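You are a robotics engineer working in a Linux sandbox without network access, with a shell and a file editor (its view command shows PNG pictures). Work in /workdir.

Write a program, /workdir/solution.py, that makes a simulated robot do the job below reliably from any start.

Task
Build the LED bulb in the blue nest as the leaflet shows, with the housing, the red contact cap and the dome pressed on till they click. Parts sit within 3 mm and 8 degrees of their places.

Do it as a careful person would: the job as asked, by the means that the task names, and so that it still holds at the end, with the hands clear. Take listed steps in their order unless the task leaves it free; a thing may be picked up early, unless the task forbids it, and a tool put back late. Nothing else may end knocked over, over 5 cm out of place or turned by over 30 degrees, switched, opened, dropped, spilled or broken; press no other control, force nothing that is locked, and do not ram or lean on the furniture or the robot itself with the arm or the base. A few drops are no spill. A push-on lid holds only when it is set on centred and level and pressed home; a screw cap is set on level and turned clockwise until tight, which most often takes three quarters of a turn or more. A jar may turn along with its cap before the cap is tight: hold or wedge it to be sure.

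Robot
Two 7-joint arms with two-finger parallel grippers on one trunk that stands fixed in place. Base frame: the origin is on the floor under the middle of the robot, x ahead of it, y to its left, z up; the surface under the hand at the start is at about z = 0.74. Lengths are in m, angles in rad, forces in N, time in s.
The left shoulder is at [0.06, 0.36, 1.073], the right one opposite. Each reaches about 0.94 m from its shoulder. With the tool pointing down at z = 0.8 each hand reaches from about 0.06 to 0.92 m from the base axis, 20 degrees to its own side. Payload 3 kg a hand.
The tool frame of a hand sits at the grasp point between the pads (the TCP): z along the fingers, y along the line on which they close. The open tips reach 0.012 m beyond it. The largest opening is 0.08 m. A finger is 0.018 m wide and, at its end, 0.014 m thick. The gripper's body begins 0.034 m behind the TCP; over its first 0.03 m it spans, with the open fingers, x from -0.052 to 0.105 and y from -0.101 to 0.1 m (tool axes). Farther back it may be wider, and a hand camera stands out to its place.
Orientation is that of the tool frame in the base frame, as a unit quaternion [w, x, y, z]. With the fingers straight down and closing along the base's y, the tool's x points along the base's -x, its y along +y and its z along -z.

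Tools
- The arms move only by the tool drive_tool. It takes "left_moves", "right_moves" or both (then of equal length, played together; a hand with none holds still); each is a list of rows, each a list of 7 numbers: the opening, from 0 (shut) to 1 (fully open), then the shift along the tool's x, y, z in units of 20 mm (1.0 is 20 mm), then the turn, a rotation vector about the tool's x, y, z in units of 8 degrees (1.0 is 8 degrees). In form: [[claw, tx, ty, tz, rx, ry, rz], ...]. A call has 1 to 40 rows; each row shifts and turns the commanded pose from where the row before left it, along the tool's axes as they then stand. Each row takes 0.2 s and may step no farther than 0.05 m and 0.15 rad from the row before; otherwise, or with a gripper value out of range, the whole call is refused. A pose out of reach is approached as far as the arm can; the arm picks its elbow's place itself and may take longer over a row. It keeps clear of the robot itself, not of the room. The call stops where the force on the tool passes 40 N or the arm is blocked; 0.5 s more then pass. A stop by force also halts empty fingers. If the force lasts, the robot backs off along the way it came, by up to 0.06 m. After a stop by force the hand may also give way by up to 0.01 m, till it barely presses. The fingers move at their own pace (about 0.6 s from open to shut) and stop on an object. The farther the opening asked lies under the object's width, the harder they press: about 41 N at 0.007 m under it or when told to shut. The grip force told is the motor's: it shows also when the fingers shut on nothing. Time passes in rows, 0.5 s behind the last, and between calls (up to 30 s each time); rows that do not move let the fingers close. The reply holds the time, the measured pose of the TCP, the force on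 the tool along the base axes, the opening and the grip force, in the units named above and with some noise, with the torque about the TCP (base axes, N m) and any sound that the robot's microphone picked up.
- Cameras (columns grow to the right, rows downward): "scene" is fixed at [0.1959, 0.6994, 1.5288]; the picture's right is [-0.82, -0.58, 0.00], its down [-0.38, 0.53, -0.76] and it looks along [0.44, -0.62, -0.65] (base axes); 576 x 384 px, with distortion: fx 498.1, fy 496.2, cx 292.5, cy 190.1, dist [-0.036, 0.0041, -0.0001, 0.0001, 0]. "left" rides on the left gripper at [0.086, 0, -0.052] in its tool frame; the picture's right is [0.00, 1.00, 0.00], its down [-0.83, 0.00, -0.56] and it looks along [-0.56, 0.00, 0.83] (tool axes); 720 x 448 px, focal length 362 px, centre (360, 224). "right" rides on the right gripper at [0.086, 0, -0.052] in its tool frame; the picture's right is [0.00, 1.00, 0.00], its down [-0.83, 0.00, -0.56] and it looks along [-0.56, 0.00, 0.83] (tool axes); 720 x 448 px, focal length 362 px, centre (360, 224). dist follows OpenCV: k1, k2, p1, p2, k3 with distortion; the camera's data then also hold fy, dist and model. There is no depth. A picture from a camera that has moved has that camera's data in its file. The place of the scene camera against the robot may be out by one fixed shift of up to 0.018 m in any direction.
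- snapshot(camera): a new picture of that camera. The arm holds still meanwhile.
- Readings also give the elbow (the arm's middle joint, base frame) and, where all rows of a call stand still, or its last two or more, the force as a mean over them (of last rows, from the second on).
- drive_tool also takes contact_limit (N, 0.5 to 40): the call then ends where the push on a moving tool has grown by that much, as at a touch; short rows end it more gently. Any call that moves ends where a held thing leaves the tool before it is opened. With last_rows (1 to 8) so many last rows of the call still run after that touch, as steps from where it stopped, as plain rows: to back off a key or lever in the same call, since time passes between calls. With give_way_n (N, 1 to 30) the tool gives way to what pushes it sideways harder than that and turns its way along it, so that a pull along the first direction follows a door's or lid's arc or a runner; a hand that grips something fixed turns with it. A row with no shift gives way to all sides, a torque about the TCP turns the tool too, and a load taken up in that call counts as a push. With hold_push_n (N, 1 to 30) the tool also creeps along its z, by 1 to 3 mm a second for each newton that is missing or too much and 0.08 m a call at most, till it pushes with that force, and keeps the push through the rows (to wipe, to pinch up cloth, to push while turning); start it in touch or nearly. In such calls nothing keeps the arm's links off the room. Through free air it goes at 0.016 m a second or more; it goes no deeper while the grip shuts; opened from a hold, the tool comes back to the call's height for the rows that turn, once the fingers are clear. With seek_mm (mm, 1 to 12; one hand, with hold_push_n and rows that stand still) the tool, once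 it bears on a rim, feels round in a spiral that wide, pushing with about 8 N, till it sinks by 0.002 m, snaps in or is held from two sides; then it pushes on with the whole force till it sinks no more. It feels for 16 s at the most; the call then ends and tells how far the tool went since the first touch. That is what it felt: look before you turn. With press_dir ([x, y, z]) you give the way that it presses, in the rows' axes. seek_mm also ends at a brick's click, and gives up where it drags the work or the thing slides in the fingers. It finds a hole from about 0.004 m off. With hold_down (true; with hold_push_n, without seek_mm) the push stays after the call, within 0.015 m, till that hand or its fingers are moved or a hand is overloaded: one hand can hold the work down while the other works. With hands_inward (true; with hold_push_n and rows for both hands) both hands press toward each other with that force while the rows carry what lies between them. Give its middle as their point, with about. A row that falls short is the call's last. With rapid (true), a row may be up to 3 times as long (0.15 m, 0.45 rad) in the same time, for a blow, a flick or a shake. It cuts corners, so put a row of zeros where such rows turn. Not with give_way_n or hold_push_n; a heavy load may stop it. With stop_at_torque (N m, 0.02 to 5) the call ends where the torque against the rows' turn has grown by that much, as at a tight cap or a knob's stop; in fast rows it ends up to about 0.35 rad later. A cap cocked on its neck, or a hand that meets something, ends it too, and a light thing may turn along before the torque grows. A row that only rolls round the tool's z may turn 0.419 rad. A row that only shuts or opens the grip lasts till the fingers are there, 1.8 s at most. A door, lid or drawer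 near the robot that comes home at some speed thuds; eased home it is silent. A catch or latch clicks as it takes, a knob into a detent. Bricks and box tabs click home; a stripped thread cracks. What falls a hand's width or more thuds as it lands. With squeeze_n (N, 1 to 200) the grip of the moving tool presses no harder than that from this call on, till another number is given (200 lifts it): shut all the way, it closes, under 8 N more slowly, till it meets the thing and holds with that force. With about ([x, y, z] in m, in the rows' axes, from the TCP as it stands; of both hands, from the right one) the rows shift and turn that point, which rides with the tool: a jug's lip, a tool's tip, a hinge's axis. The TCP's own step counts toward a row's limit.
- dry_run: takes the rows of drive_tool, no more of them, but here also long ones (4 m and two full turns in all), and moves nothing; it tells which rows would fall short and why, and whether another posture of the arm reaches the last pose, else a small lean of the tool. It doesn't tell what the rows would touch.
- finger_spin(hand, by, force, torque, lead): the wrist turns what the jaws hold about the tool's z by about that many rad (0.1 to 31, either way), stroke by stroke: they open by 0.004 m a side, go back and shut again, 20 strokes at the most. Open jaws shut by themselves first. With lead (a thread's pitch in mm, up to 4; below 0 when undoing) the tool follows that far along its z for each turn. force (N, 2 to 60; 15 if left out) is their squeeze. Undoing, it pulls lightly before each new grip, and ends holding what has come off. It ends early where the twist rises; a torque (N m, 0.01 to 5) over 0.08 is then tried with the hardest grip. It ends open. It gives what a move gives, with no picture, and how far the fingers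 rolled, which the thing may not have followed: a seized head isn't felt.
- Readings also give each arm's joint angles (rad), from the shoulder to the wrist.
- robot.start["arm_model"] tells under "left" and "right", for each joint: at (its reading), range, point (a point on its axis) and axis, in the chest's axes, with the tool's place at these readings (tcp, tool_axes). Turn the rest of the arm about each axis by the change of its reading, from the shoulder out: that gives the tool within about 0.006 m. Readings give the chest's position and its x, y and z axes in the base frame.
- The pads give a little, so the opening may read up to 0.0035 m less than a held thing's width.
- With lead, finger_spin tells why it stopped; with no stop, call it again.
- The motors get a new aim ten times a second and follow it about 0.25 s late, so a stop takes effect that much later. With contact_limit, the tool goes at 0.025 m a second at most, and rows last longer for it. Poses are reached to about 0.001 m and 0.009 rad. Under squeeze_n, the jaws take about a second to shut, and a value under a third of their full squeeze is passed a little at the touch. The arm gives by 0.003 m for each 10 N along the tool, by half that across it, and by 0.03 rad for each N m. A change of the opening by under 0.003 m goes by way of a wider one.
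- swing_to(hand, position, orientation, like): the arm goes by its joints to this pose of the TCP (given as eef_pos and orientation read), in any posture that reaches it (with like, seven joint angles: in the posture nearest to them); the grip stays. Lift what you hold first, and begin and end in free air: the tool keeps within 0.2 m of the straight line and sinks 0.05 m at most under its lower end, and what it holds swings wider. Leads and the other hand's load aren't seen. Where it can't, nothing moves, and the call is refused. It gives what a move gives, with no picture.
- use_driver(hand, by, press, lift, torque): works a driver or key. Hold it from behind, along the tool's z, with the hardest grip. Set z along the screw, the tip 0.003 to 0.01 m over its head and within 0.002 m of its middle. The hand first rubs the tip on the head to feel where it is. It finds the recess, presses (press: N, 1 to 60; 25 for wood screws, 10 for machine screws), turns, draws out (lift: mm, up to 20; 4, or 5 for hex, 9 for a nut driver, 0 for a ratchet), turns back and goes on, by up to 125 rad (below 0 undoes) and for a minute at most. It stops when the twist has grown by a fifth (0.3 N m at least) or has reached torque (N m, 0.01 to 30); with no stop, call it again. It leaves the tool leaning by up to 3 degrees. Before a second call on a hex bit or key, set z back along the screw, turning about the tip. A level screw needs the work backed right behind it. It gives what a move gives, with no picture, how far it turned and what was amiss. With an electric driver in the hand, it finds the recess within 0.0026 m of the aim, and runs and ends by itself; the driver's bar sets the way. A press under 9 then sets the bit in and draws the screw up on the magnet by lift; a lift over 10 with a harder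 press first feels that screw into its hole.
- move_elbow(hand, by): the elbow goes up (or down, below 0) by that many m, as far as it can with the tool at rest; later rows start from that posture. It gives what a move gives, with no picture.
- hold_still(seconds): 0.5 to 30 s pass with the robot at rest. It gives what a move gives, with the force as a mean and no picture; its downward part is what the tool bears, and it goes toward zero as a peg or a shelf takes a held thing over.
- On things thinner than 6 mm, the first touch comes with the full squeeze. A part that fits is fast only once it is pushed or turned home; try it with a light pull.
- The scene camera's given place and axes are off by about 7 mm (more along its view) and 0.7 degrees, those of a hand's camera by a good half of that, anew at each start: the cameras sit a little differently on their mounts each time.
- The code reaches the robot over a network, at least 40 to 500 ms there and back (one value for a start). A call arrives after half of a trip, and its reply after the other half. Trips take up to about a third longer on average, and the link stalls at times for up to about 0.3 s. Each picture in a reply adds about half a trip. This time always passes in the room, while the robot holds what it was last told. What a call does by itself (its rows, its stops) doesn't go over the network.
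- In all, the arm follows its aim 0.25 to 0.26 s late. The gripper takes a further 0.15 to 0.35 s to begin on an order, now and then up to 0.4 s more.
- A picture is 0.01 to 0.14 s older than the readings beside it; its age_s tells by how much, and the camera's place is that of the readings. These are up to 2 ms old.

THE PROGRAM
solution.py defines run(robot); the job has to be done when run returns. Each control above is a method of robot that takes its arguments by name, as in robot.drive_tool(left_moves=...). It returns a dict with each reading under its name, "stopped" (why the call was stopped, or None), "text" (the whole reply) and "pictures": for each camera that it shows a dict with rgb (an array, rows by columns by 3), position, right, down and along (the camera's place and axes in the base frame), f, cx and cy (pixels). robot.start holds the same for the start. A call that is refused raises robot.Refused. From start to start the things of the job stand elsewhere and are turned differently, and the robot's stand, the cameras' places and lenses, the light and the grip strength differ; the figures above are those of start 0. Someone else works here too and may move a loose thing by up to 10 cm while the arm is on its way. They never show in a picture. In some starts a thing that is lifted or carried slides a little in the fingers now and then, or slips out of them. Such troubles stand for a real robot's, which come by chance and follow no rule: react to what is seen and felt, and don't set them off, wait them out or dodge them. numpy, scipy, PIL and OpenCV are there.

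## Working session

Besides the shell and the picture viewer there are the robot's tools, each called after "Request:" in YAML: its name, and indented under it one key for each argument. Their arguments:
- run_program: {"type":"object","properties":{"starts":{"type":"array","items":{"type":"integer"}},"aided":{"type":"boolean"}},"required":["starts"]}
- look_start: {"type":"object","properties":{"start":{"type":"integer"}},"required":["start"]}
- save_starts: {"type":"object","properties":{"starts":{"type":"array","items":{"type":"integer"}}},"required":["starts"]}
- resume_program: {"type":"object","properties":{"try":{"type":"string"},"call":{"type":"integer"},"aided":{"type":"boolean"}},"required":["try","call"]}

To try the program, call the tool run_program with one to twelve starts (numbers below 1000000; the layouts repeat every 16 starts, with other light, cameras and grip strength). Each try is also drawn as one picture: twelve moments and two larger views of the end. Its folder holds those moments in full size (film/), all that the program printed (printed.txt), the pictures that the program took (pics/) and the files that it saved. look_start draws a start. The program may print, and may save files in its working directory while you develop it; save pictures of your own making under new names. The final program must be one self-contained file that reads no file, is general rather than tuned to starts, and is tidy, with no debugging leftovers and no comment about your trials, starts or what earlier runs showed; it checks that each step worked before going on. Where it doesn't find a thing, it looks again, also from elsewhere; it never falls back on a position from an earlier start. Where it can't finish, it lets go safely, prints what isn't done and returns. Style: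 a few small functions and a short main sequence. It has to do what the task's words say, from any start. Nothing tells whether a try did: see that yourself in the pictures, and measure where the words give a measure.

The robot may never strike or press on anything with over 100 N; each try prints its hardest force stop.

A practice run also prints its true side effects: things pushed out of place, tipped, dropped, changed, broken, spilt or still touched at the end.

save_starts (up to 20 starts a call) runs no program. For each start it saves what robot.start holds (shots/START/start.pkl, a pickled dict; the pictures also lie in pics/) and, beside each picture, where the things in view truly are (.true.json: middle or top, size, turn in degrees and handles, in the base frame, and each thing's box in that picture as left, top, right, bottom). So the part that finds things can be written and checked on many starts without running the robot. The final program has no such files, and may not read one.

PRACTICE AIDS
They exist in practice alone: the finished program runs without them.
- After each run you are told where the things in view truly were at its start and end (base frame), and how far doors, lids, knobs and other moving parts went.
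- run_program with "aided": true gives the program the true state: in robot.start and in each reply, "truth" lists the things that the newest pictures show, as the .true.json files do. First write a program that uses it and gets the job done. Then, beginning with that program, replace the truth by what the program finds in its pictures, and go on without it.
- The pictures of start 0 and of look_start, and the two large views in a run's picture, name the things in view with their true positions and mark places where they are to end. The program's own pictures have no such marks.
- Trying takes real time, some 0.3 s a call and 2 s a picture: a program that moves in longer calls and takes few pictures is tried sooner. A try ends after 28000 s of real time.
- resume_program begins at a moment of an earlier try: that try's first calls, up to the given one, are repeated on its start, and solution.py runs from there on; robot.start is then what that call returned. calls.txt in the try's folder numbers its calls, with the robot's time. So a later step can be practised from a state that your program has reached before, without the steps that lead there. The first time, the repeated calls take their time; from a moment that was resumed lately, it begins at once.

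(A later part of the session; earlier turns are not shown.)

View /workdir/tmp/scene0.png

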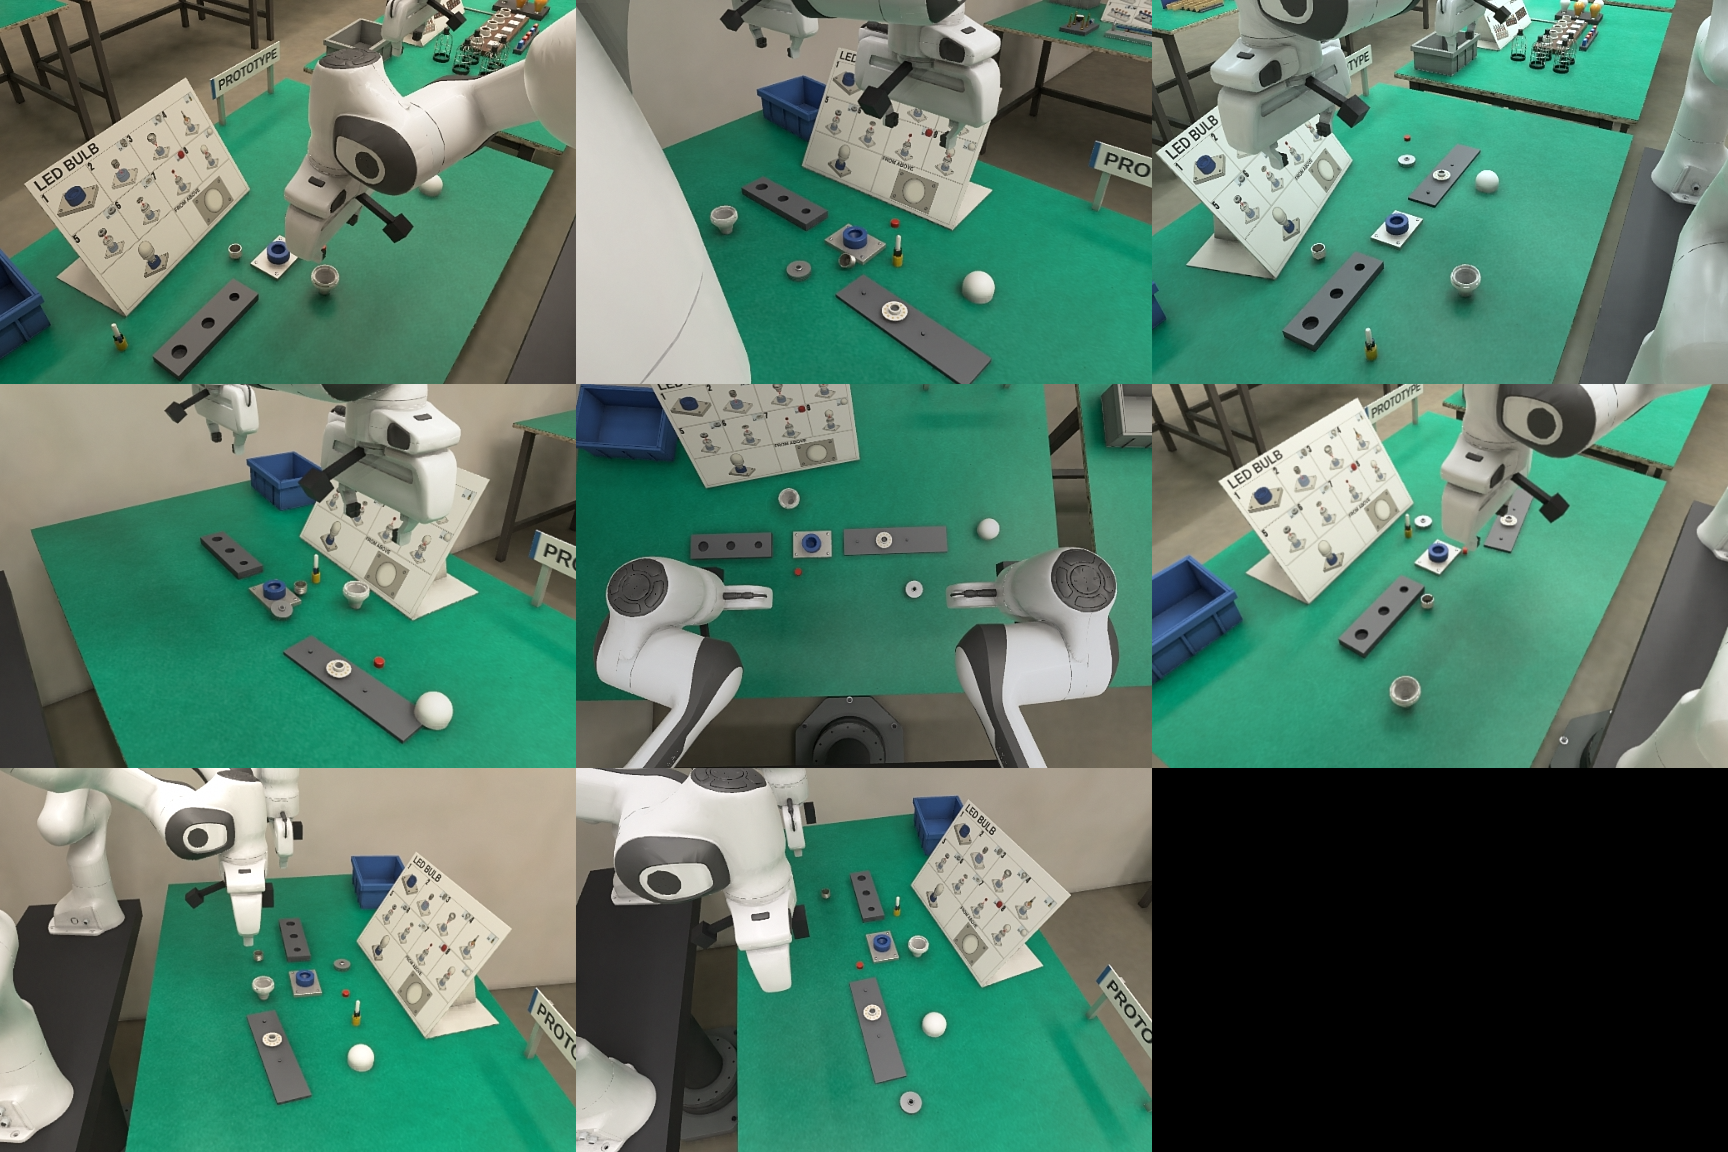

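View /workdir/tmp/scene1.png

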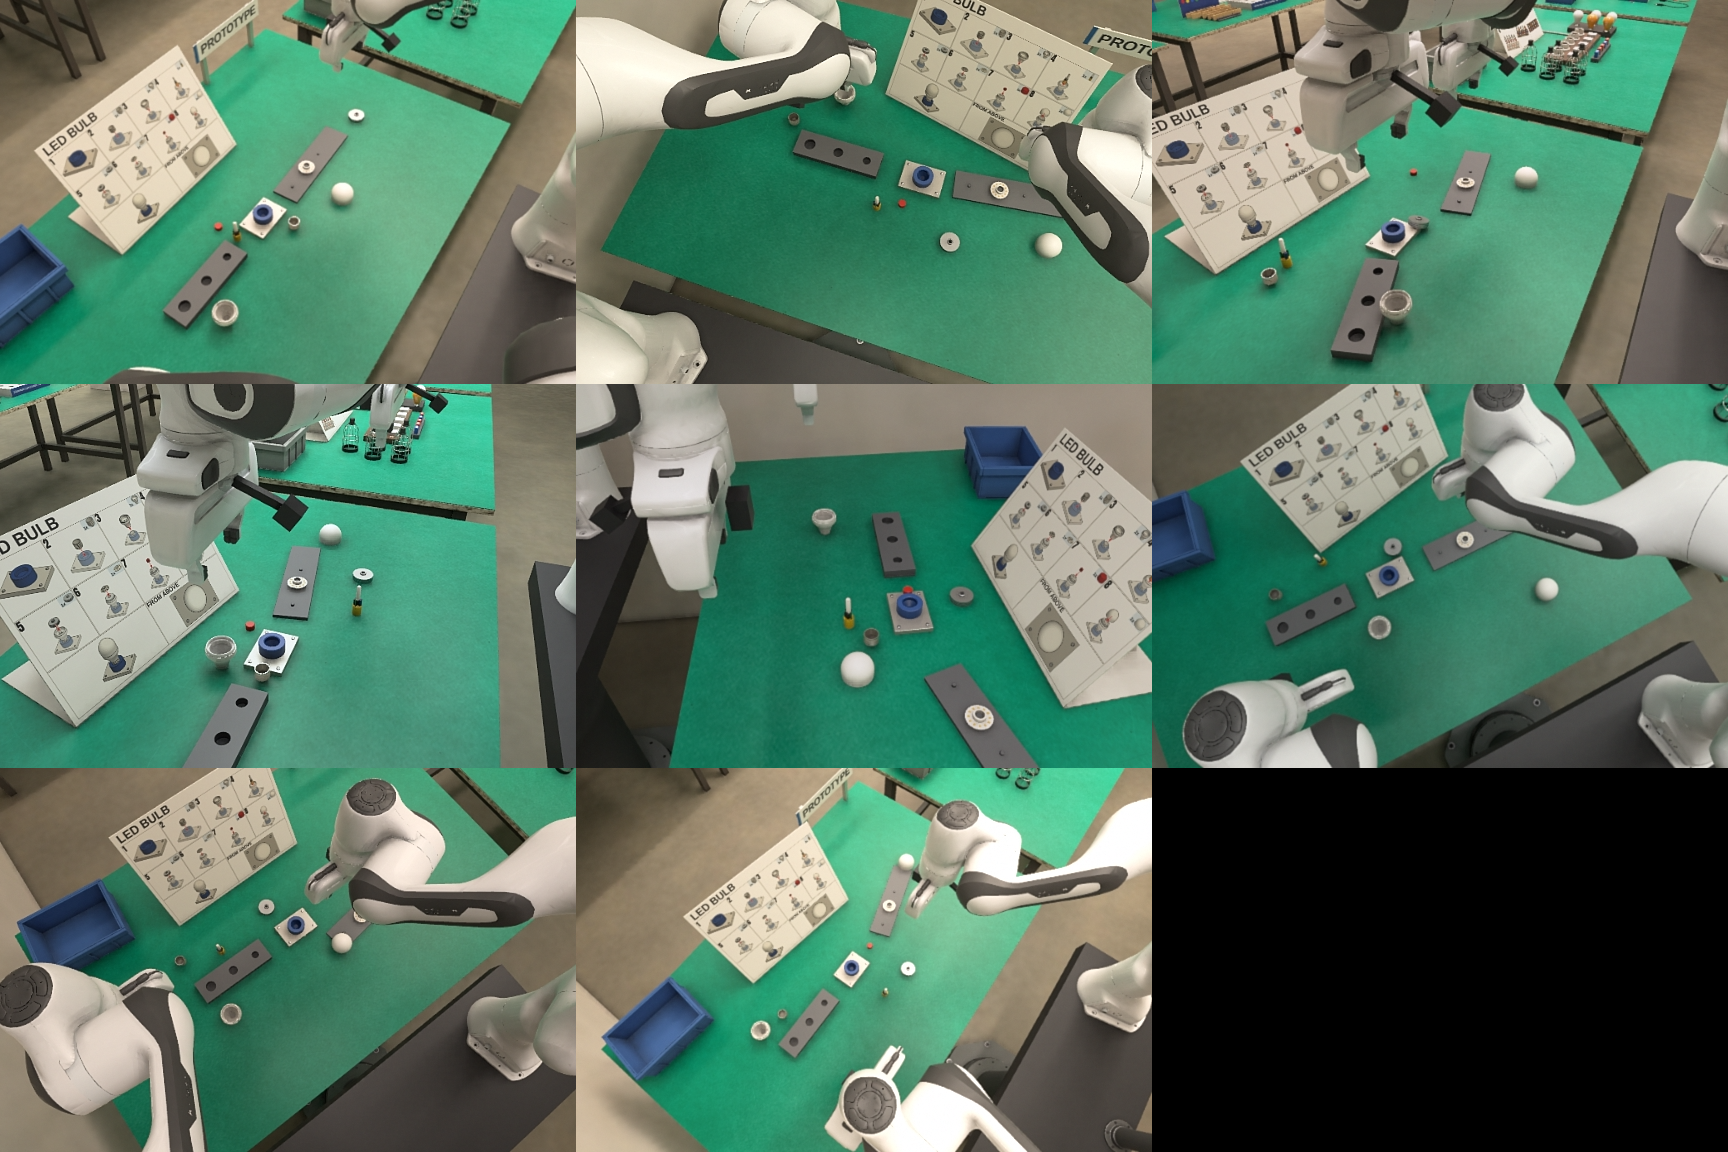

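```bash
cd /workdir; mkdir -p dev; cat > dev/lib0.py <<'EOF'
import numpy as np, cv2, pickle, time
from scipy.spatial.transform import Rotation as Rot
DOWN = np.diag([-1., 1., -1.])
def rz(a): return Rot.from_rotvec([0,0,a]).as_matrix()
def ry(a): return Rot.from_rotvec([0,a,0]).as_matrix()
def rx(a): return Rot.from_rotvec([a,0,0]).as_matrix()
def qmat(q): return Rot.from_quat([q[1],q[2],q[3],q[0]]).as_matrix()
class Arm:
    def __init__(s, robot, side):
        s.robot, s.side = robot, side
        s.read(robot.start)
        s.claw = 1.0 if s.width > .078 else 0.0
    def read(s, r):
        s.r = r
        s.p = np.array(r[s.side+'_eef_pos']); s.R = qmat(r[s.side+'_orientation'])
        s.width = r[s.side+'_grip_width']; s.force=np.array(r[s.side+'_force'])
    def rows(s, p, R, step=0.04, turn=0.13):
        rv = Rot.from_matrix(s.R.T@R).as_rotvec()
        n = int(max(1, np.ceil(np.linalg.norm(p-s.p)/step), np.ceil(np.linalg.norm(rv)/turn)))
        rows=[]; Rc=s.R
        for i in range(n):
            rows.append([s.claw, *(Rc.T@(p-s.p)/n/0.02), *(rv/n/np.radians(8))])
            Rc = Rc@Rot.from_rotvec(rv/n).as_matrix()
        return [[float(x) for x in r] for r in rows]
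    def drive(s, rows, **kw):
        for i in range(0,len(rows),40):
            r = s.robot.drive_tool(**{s.side+'_moves': rows[i:i+40]}, **kw)
            s.read(r)
            if r['stopped']: break
        return r
    def go(s, p, R=None, step=0.04, **kw):
        R = s.R if R is None else R
        return s.drive(s.rows(np.array(p,float), R, step), **kw)
    def grip(s, claw, n=1, **kw):
        s.claw=claw
        return s.drive([[claw,0,0,0,0,0,0]]*n, **kw)
    def snap(s):
        return s.robot.snapshot(camera=s.side)['pictures'][s.side]
EOF
cat dev/lib0.py > solution.py; cat >> solution.py <<'EOF'
def run(robot):
    L=Arm(robot,'left'); Rr=Arm(robot,'right')
    t=time.time()
    r=Rr.go([0.45,-0.35,1.05])
    print(r['text'], list(r.keys()), list(r['pictures'].keys()), time.time()-t)
    # leaflet centre (0.837,0.096,0.873)
    Rl = ry(-np.radians(28))@DOWN
    n = np.array([-np.sin(np.radians(58)),0,np.cos(np.radians(58))])
    up = np.array([np.cos(np.radians(58)),0,np.sin(np.radians(58))])
    c=np.array([0.835,0.096,0.88])
    def cam_to(pc,R): 
        r=L.go(pc-R@np.array([0.086,0,-0.052]),R); print(r['stopped'],L.p, list(r['pictures'].keys()))
        if 'left' not in r['pictures']: L.snap()
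    cam_to(c+n*0.33,Rl)
    for v in (0.085,0.0,-0.07):
        for u in (0.13,0.0,-0.12):
            cam_to(c+n*0.19+up*v+np.array([0,u,0]),Rl)
EOF
```

```text
(no output)
```

Request:
run_program:
  starts: [1]
  aided: true

```text
start 1: the program ran to its end; ended at 28 s after 21 calls; force stops 0; side effects: none; picture: runs/003_start1/film.png
truly, at the start (base frame, m): screw shell middle [0.537, -0.031, 0.752], turned 98.0 degrees; driver middle [0.6, -0.097, 0.774], turned -36.0 degrees; heat sink middle [0.462, 0.023, 0.748], turned 148.0 degrees; diode board middle [0.492, -0.174, 0.759], turned -93.0 degrees; lamp housing middle [0.452, 0.228, 0.764], turned 149.0 degrees; contact cap middle [0.693, -0.019, 0.745], turned 50.0 degrees; opal dome middle [0.634, -0.25, 0.761], turned 38.0 degrees; drilled parts holder middle [0.59, 0.21, 0.749], turned -90.0 degrees; pegged parts holder middle [0.49, -0.204, 0.75], turned -93.0 degrees; leaflet middle [0.837, 0.096, 0.873], turned -87.0 degrees
truly, at the end (base frame, m): screw shell middle [0.537, -0.031, 0.752], turned 98.0 degrees; driver middle [0.6, -0.097, 0.774], turned -36.0 degrees; heat sink middle [0.462, 0.023, 0.748], turned 148.0 degrees; diode board middle [0.492, -0.174, 0.759], turned -93.0 degrees; lamp housing middle [0.452, 0.228, 0.764], turned 149.0 degrees; contact cap middle [0.693, -0.019, 0.745], turned 50.0 degrees; opal dome middle [0.634, -0.25, 0.761], turned 38.0 degrees; leaflet middle [0.837, 0.096, 0.873], turned -87.0 degrees; drilled parts holder middle [0.59, 0.21, 0.749], turned -90.0 degrees; pegged parts holder middle [0.49, -0.204, 0.75], turned -93.0 degrees
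clock: 1.8
left_eef_pos: [0.6293, 0.2315, 1.0816]
left_orientation: [0.0, 0.0, 1.0, 0.0]
left_force: [0.0, 0.2, -1.0]
left_wrist_torque: [0.02, -0.02, 0.0]
left_grip_width: 0.0801
left_finger_force: 0.0
left_joint angles: [0.145, 0.099, 0.08, 1.916, -0.009, 1.127, 0.229]
left_elbow: [0.1697, 0.3366, 1.3781]
right_eef_pos: [0.4497, -0.3508, 1.0493]
right_orientation: [0.001, 0.0, 1.0, 0.002]
right_force: [0.6, -0.4, -0.4]
right_wrist_torque: [-0.03, 0.02, 0.0]
right_grip_width: 0.0799
right_finger_force: 0.0
right_joint angles: [0.129, -0.464, -0.103, 2.599, -0.051, 1.004, 0.063]
right_elbow: [-0.0052, -0.3748, 1.3924]
right joints allow a turn about the tool's z of: [2.967, -4.538]
chest position: [0.0003, 0.0001, 1.0729]
chest axes: [[1.0, 0.0, -0.0001], [0.0, 1.0, -0.0001], [0.0001, 0.0001, 1.0]] ['stopped', 'text', 'clock', 'left_eef_pos', 'left_orientation', 'left_force', 'left_wrist_torque', 'left_grip_width', 'left_finger_force', 'left_joint angles', 'left_elbow', 'right_eef_pos', 'right_orientation', 'right_force', 'right_wrist_torque', 'right_grip_width', 'right_finger_force', 'right_joint angles', 'right_elbow', "right joints allow a turn about the tool's z of", 'chest position', 'chest axes', 'truth', 'pictures'] [] 1.4430491924285889
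None [0.655  0.0956 1.0499] []
None [0.8187 0.2259 1.0475] []
None [0.8195 0.096  1.0466] []
None [ 0.8207 -0.0229  1.0478] []
None [0.7741 0.225  0.9757] []
None [0.7743 0.0974 0.9766] []
None [ 0.7745 -0.0251  0.9759] []
None [0.7386 0.226  0.9142] []
None [0.7368 0.0971 0.9141] []
None [ 0.7372 -0.026   0.9163] []
```

```bash
cd /workdir; ls runs/003_start1 runs/003_start1/*/; cat runs/003_start1/calls.txt | head -30; python3 -c "
import cv2,glob,numpy as np
fs=sorted(glob.glob('runs/003_start1/pics/*left.png'))
print(fs)
ims=[cv2.imread(f)[::-1,::-1] for f in fs]
cv2.imwrite('tmp/a.png',cv2.resize(ims[1],None,fx=2,fy=2,interpolation=cv2.INTER_CUBIC))
g=np.vstack([np.hstack(ims[2+r*3:5+r*3]) for r in range(3)])
cv2.imwrite('tmp/b.png',g)
"
```

```text
runs/003_start1:
calls.txt
film
film.png
pics
printed.txt
solution.py

runs/003_start1/film/:
00_0s.png
01_0s.png
02_7s.png
03_7s.png
04_12s.png
05_12s.png
06_19s.png
07_19s.png
08_25s.png
09_25s.png
10_28s.png
11_28s.png

runs/003_start1/pics/:
000_left.json
000_left.png
000_right.json
000_right.png
000_scene.json
000_scene.png
003_left.json
003_left.png
006_left.json
006_left.png
008_left.json
008_left.png
010_left.json
010_left.png
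013_left.json
013_left.png
015_left.json
015_left.png
018_left.json
018_left.png
020_left.json
020_left.png
023_left.json
023_left.png
025_left.json
025_left.png
1 1.8 s drive_tool
2 3.6 s drive_tool
3 4.1 s snapshot
4 6.4 s drive_tool
5 6.9 s snapshot
6 9.1 s drive_tool
7 9.5 s snapshot
8 11.4 s drive_tool
9 11.9 s snapshot
10 14.4 s drive_tool
11 14.8 s snapshot
12 16.8 s drive_tool
13 17.2 s snapshot
14 19.1 s drive_tool
15 19.6 s snapshot
16 22.2 s drive_tool
17 22.6 s snapshot
18 24.5 s drive_tool
19 24.9 s snapshot
20 26.9 s drive_tool
21 27.4 s snapshot
['runs/003_start1/pics/000_left.png', 'runs/003_start1/pics/003_left.png', 'runs/003_start1/pics/006_left.png', 'runs/003_start1/pics/008_left.png', 'runs/003_start1/pics/010_left.png', 'runs/003_start1/pics/013_left.png', 'runs/003_start1/pics/015_left.png', 'runs/003_start1/pics/018_left.png', 'runs/003_start1/pics/020_left.png', 'runs/003_start1/pics/023_left.png', 'runs/003_start1/pics/025_left.png']
```

View /workdir/tmp/a.png

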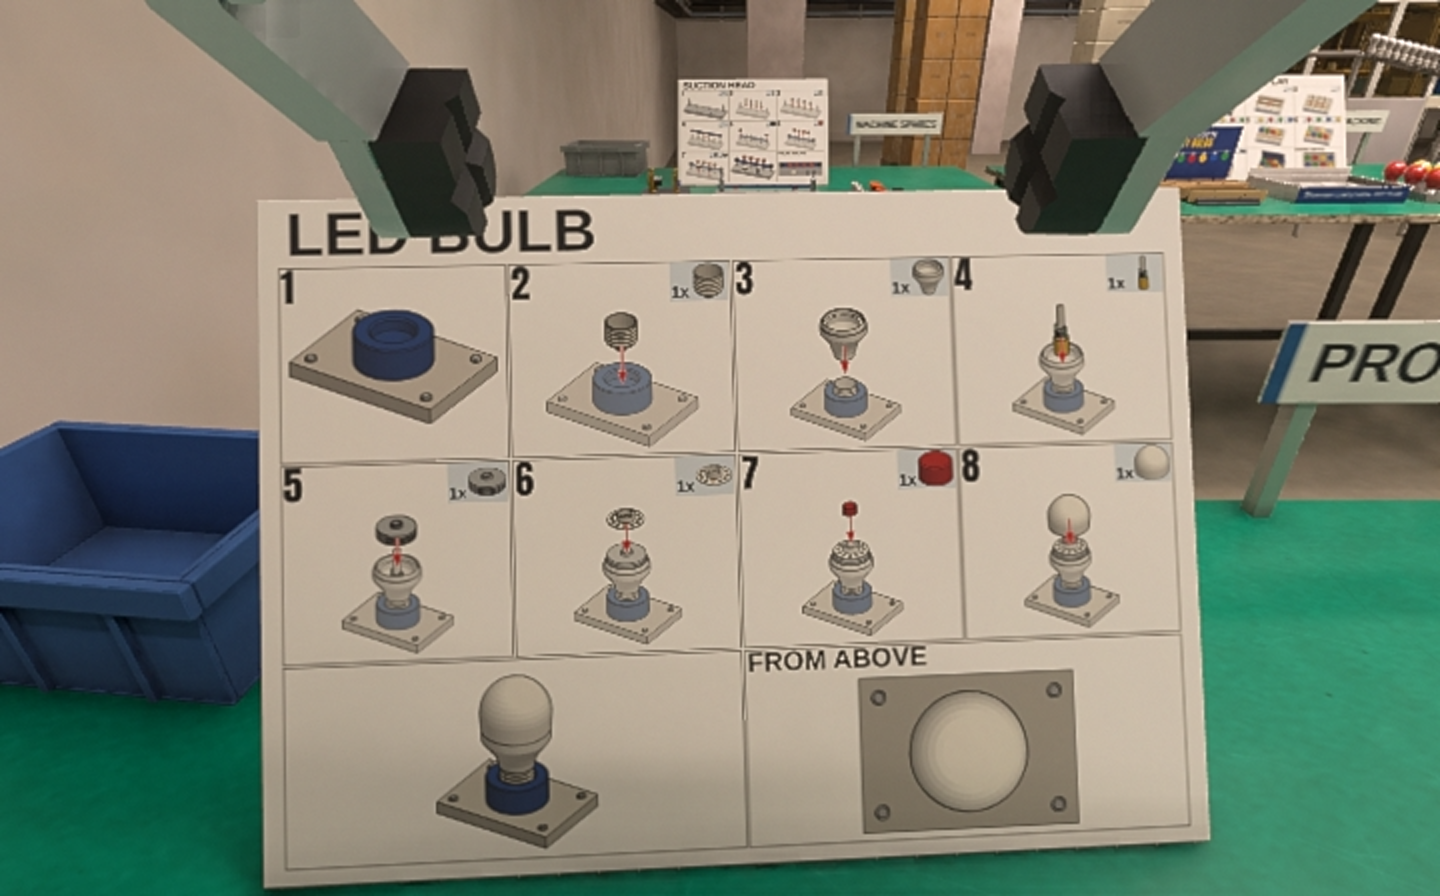

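View /workdir/tmp/b.png

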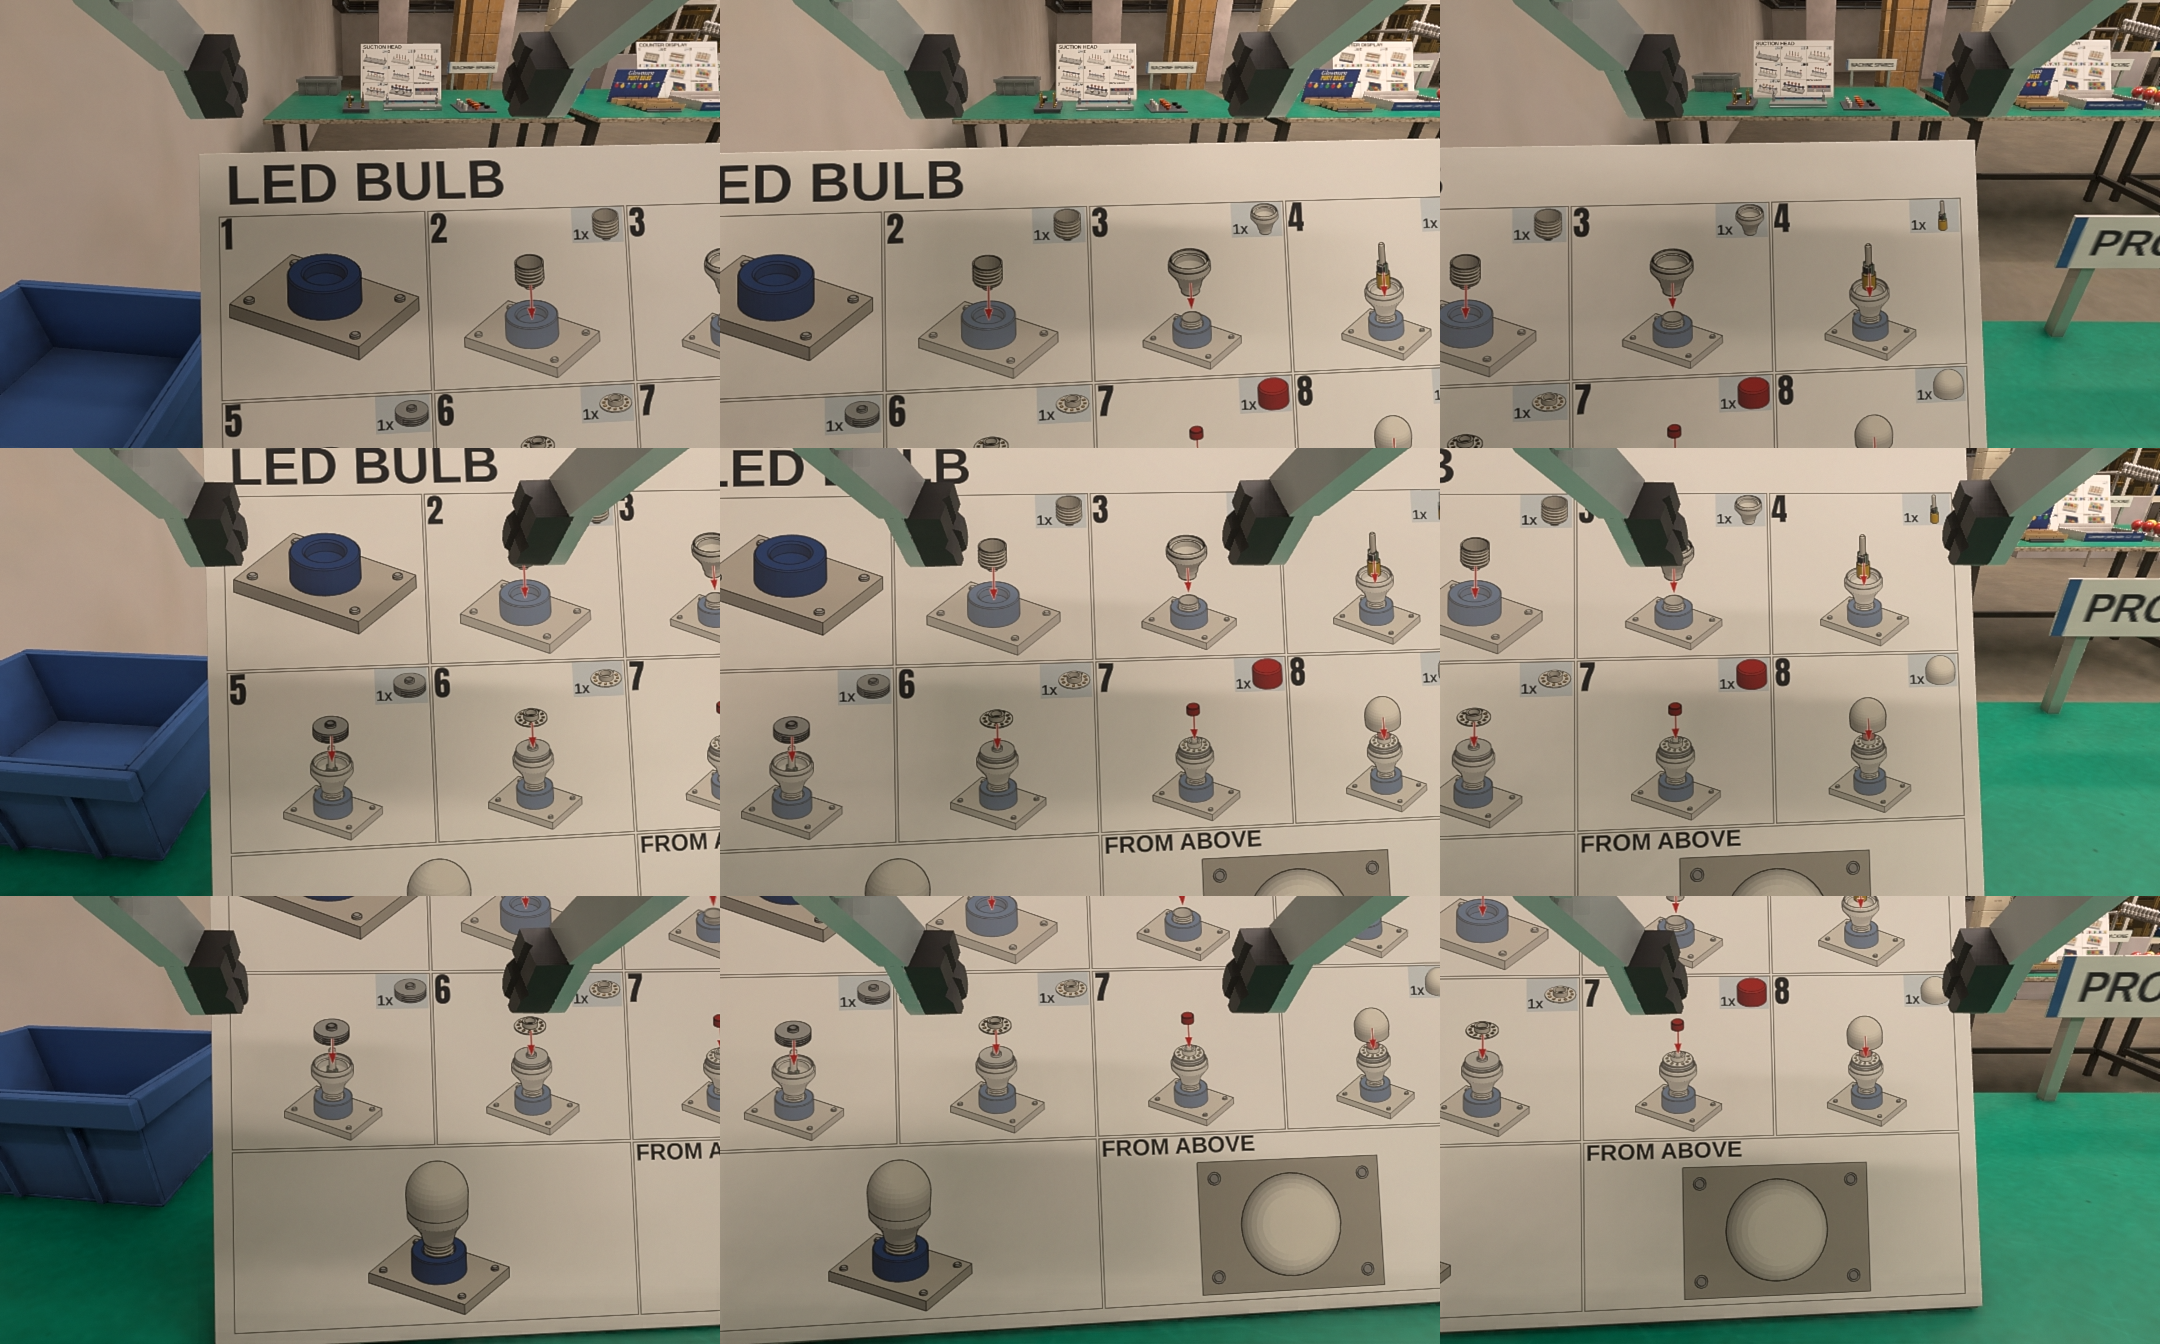

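```bash
cd /workdir; cat dev/lib0.py > solution.py; cat >> solution.py <<'EOF'
def run(robot):
    L=Arm(robot,'left'); Rr=Arm(robot,'right')
    T={t['name']:t for t in robot.start['truth']}
    print(robot.start['truth'])
    T['nest']={'centre':[0.59,0.11,0.76],'foot_top_z':[0.74,0.775]}
    log=[]
    def look(A,name):
        c=np.array(T[name]['centre']); top=T[name]['foot_top_z'][1]
        A.go([c[0]-0.02,c[1],0.92],DOWN)
        for k,(pitch,d) in enumerate([(0,0.13),(30,0.12),(-32,0.14)]):
            R=ry(-np.radians(pitch))@DOWN
            al=R@np.array([-0.56,0,0.83])
            pc=c-al*d
            p=pc-R@np.array([0.086,0,-0.052])
            p[2]=max(p[2],top+0.03,0.80)
            r=A.go(p,R); r=A.go(p,R)
            pic=A.snap()
            log.append((name,k,A.side,A.p.copy(),A.R.copy(),pic))
            print(name,k,r['stopped'],A.p)
        A.go([c[0]-0.02,c[1],0.92],DOWN)
    for n in ['driver','lamp housing','screw shell','nest']: look(L,n)
    L.go([0.45,0.35,1.0])
    for n in ['opal dome','diode board','heat sink','contact cap']: look(Rr,n)
    pickle.dump(log,open('close.pkl','wb'))
EOF
```

```text
(no output)
```

Request:
run_program:
  starts: [2]
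  aided: true

```text
start 2: the program ran to its end; ended at 104 s after 89 calls; force stops 0; side effects: none; picture: runs/004_start2/film.png
truly, at the start (base frame, m): screw shell middle [0.688, 0.236, 0.753], turned -139.0 degrees; driver middle [0.472, 0.38, 0.774], turned 139.0 degrees; heat sink middle [0.703, -0.139, 0.748], turned 21.0 degrees; diode board middle [0.59, -0.11, 0.759], turned -90.0 degrees; lamp housing middle [0.393, 0.193, 0.764], turned 173.0 degrees; contact cap middle [0.763, -0.245, 0.745], turned 95.0 degrees; opal dome middle [0.481, -0.134, 0.761], turned 64.0 degrees; pegged parts holder middle [0.59, -0.14, 0.75], turned -90.0 degrees; drilled parts holder middle [0.59, 0.31, 0.749], turned -90.0 degrees; leaflet middle [0.871, 0.143, 0.873], turned -75.0 degrees
truly, at the end (base frame, m): screw shell middle [0.688, 0.236, 0.753], turned -139.0 degrees; driver middle [0.472, 0.38, 0.774], turned 139.0 degrees; heat sink middle [0.703, -0.139, 0.748], turned 21.0 degrees; diode board middle [0.59, -0.11, 0.759], turned -90.0 degrees; lamp housing middle [0.393, 0.193, 0.764], turned 173.0 degrees; contact cap middle [0.763, -0.245, 0.745], turned 95.0 degrees; opal dome middle [0.481, -0.134, 0.761], turned 64.0 degrees; pegged parts holder middle [0.59, -0.14, 0.75], turned -90.0 degrees; drilled parts holder middle [0.59, 0.31, 0.749], turned -90.0 degrees; leaflet middle [0.881, 0.144, 0.873], turned -77.0 degrees
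[{'name': 'screw shell', 'centre': [0.688, 0.236, 0.753], 'size': [0.026, 0.026, 0.026], 'yaw': -139.0, 'tilt': 0, 'foot_top_z': [0.74, 0.766]}, {'name': 'driver', 'centre': [0.472, 0.38, 0.774], 'size': [0.018, 0.018, 0.068], 'yaw': 139.0, 'tilt': 0, 'foot_top_z': [0.74, 0.808]}, {'name': 'heat sink', 'centre': [0.703, -0.139, 0.748], 'size': [0.044, 0.044, 0.017], 'yaw': 21.0, 'tilt': 0, 'foot_top_z': [0.74, 0.757]}, {'name': 'diode board', 'centre': [0.59, -0.11, 0.759], 'size': [0.042, 0.042, 0.009], 'yaw': -90.0, 'tilt': 0, 'foot_top_z': [0.755, 0.764]}, {'name': 'lamp housing', 'centre': [0.393, 0.193, 0.764], 'size': [0.053, 0.053, 0.048], 'yaw': 173.0, 'tilt': 0, 'foot_top_z': [0.74, 0.788]}, {'name': 'contact cap', 'centre': [0.763, -0.245, 0.745], 'size': [0.018, 0.018, 0.011], 'yaw': 95.0, 'tilt': 0, 'foot_top_z': [0.74, 0.751]}, {'name': 'opal dome', 'centre': [0.481, -0.134, 0.761], 'size': [0.055, 0.055, 0.042], 'yaw': 64.0, 'tilt': 0, 'foot_top_z': [0.74, 0.781]}, {'name': 'pegged parts holder', 'centre': [0.59, -0.14, 0.75], 'size': [0.27, 0.07, 0.02], 'yaw': -90.0, 'tilt': 0, 'foot_top_z': [0.74, 0.76]}, {'name': 'drilled parts holder', 'centre': [0.59, 0.31, 0.749], 'size': [0.21, 0.064, 0.019], 'yaw': -90.0, 'tilt': 0, 'foot_top_z': [0.74, 0.759]}, {'name': 'leaflet', 'centre': [0.871, 0.143, 0.873], 'size': [0.42, 0.193, 0.265], 'yaw': -75.0, 'tilt': 0, 'foot_top_z': [0.74, 1.005]}]
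driver 0 None [0.4855 0.3804 0.8389]
driver 1 None [0.4641 0.3809 0.8379]
driver 2 None [0.5128 0.3794 0.8373]
lamp housing 0 None [0.4072 0.1934 0.8195]
lamp housing 1 None [0.3847 0.193  0.8185]
lamp housing 2 None [0.4327 0.1932 0.8186]
screw shell 0 None [0.7009 0.2356 0.809 ]
screw shell 1 None [0.6803 0.236  0.8038]
screw shell 2 None [0.7294 0.2359 0.8033]
nest 0 None [0.604  0.1111 0.8156]
nest 1 None [0.5818 0.1092 0.8098]
nest 2 None [0.6306 0.1099 0.8104]
opal dome 0 None [ 0.4945 -0.1332  0.8167]
opal dome 1 None [ 0.4741 -0.1352  0.8113]
opal dome 2 None [ 0.5212 -0.134   0.8113]
diode board 0 None [ 0.6025 -0.1105  0.8153]
diode board 1 None [ 0.5831 -0.111   0.8089]
diode board 2 None [ 0.631  -0.1106  0.8088]
heat sink 0 None [ 0.7162 -0.1385  0.8044]
heat sink 1 None [ 0.6956 -0.1392  0.8004]
heat sink 2 None [ 0.7381 -0.1393  0.8004]
contact cap 0 None [ 0.7759 -0.2453  0.8013]
contact cap 1 None [ 0.7557 -0.2439  0.8   ]
contact cap 2 None [ 0.7914 -0.245   0.8005]
```

```bash
cd /workdir; ls runs/004_start2; python3 -c "
import pickle,cv2,numpy as np
log=pickle.load(open('runs/004_start2/close.pkl','rb'))
tiles=[]
for name,k,side,p,R,pic in log:
    im=pic['rgb'][::-1,::-1,::-1]
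    c=im[224-130:224+130,360-130:360+130]
    tiles.append(cv2.resize(c,None,fx=2,fy=2,interpolation=cv2.INTER_CUBIC))
for j in range(2):
    g=np.hstack([np.vstack(tiles[j*12+r*3:j*12+r*3+3]) for r in range(4)])
    cv2.imwrite(f'tmp/c{j}.png',g)
"
```

```text
calls.txt
close.pkl
film
film.png
pics
printed.txt
solution.py
```

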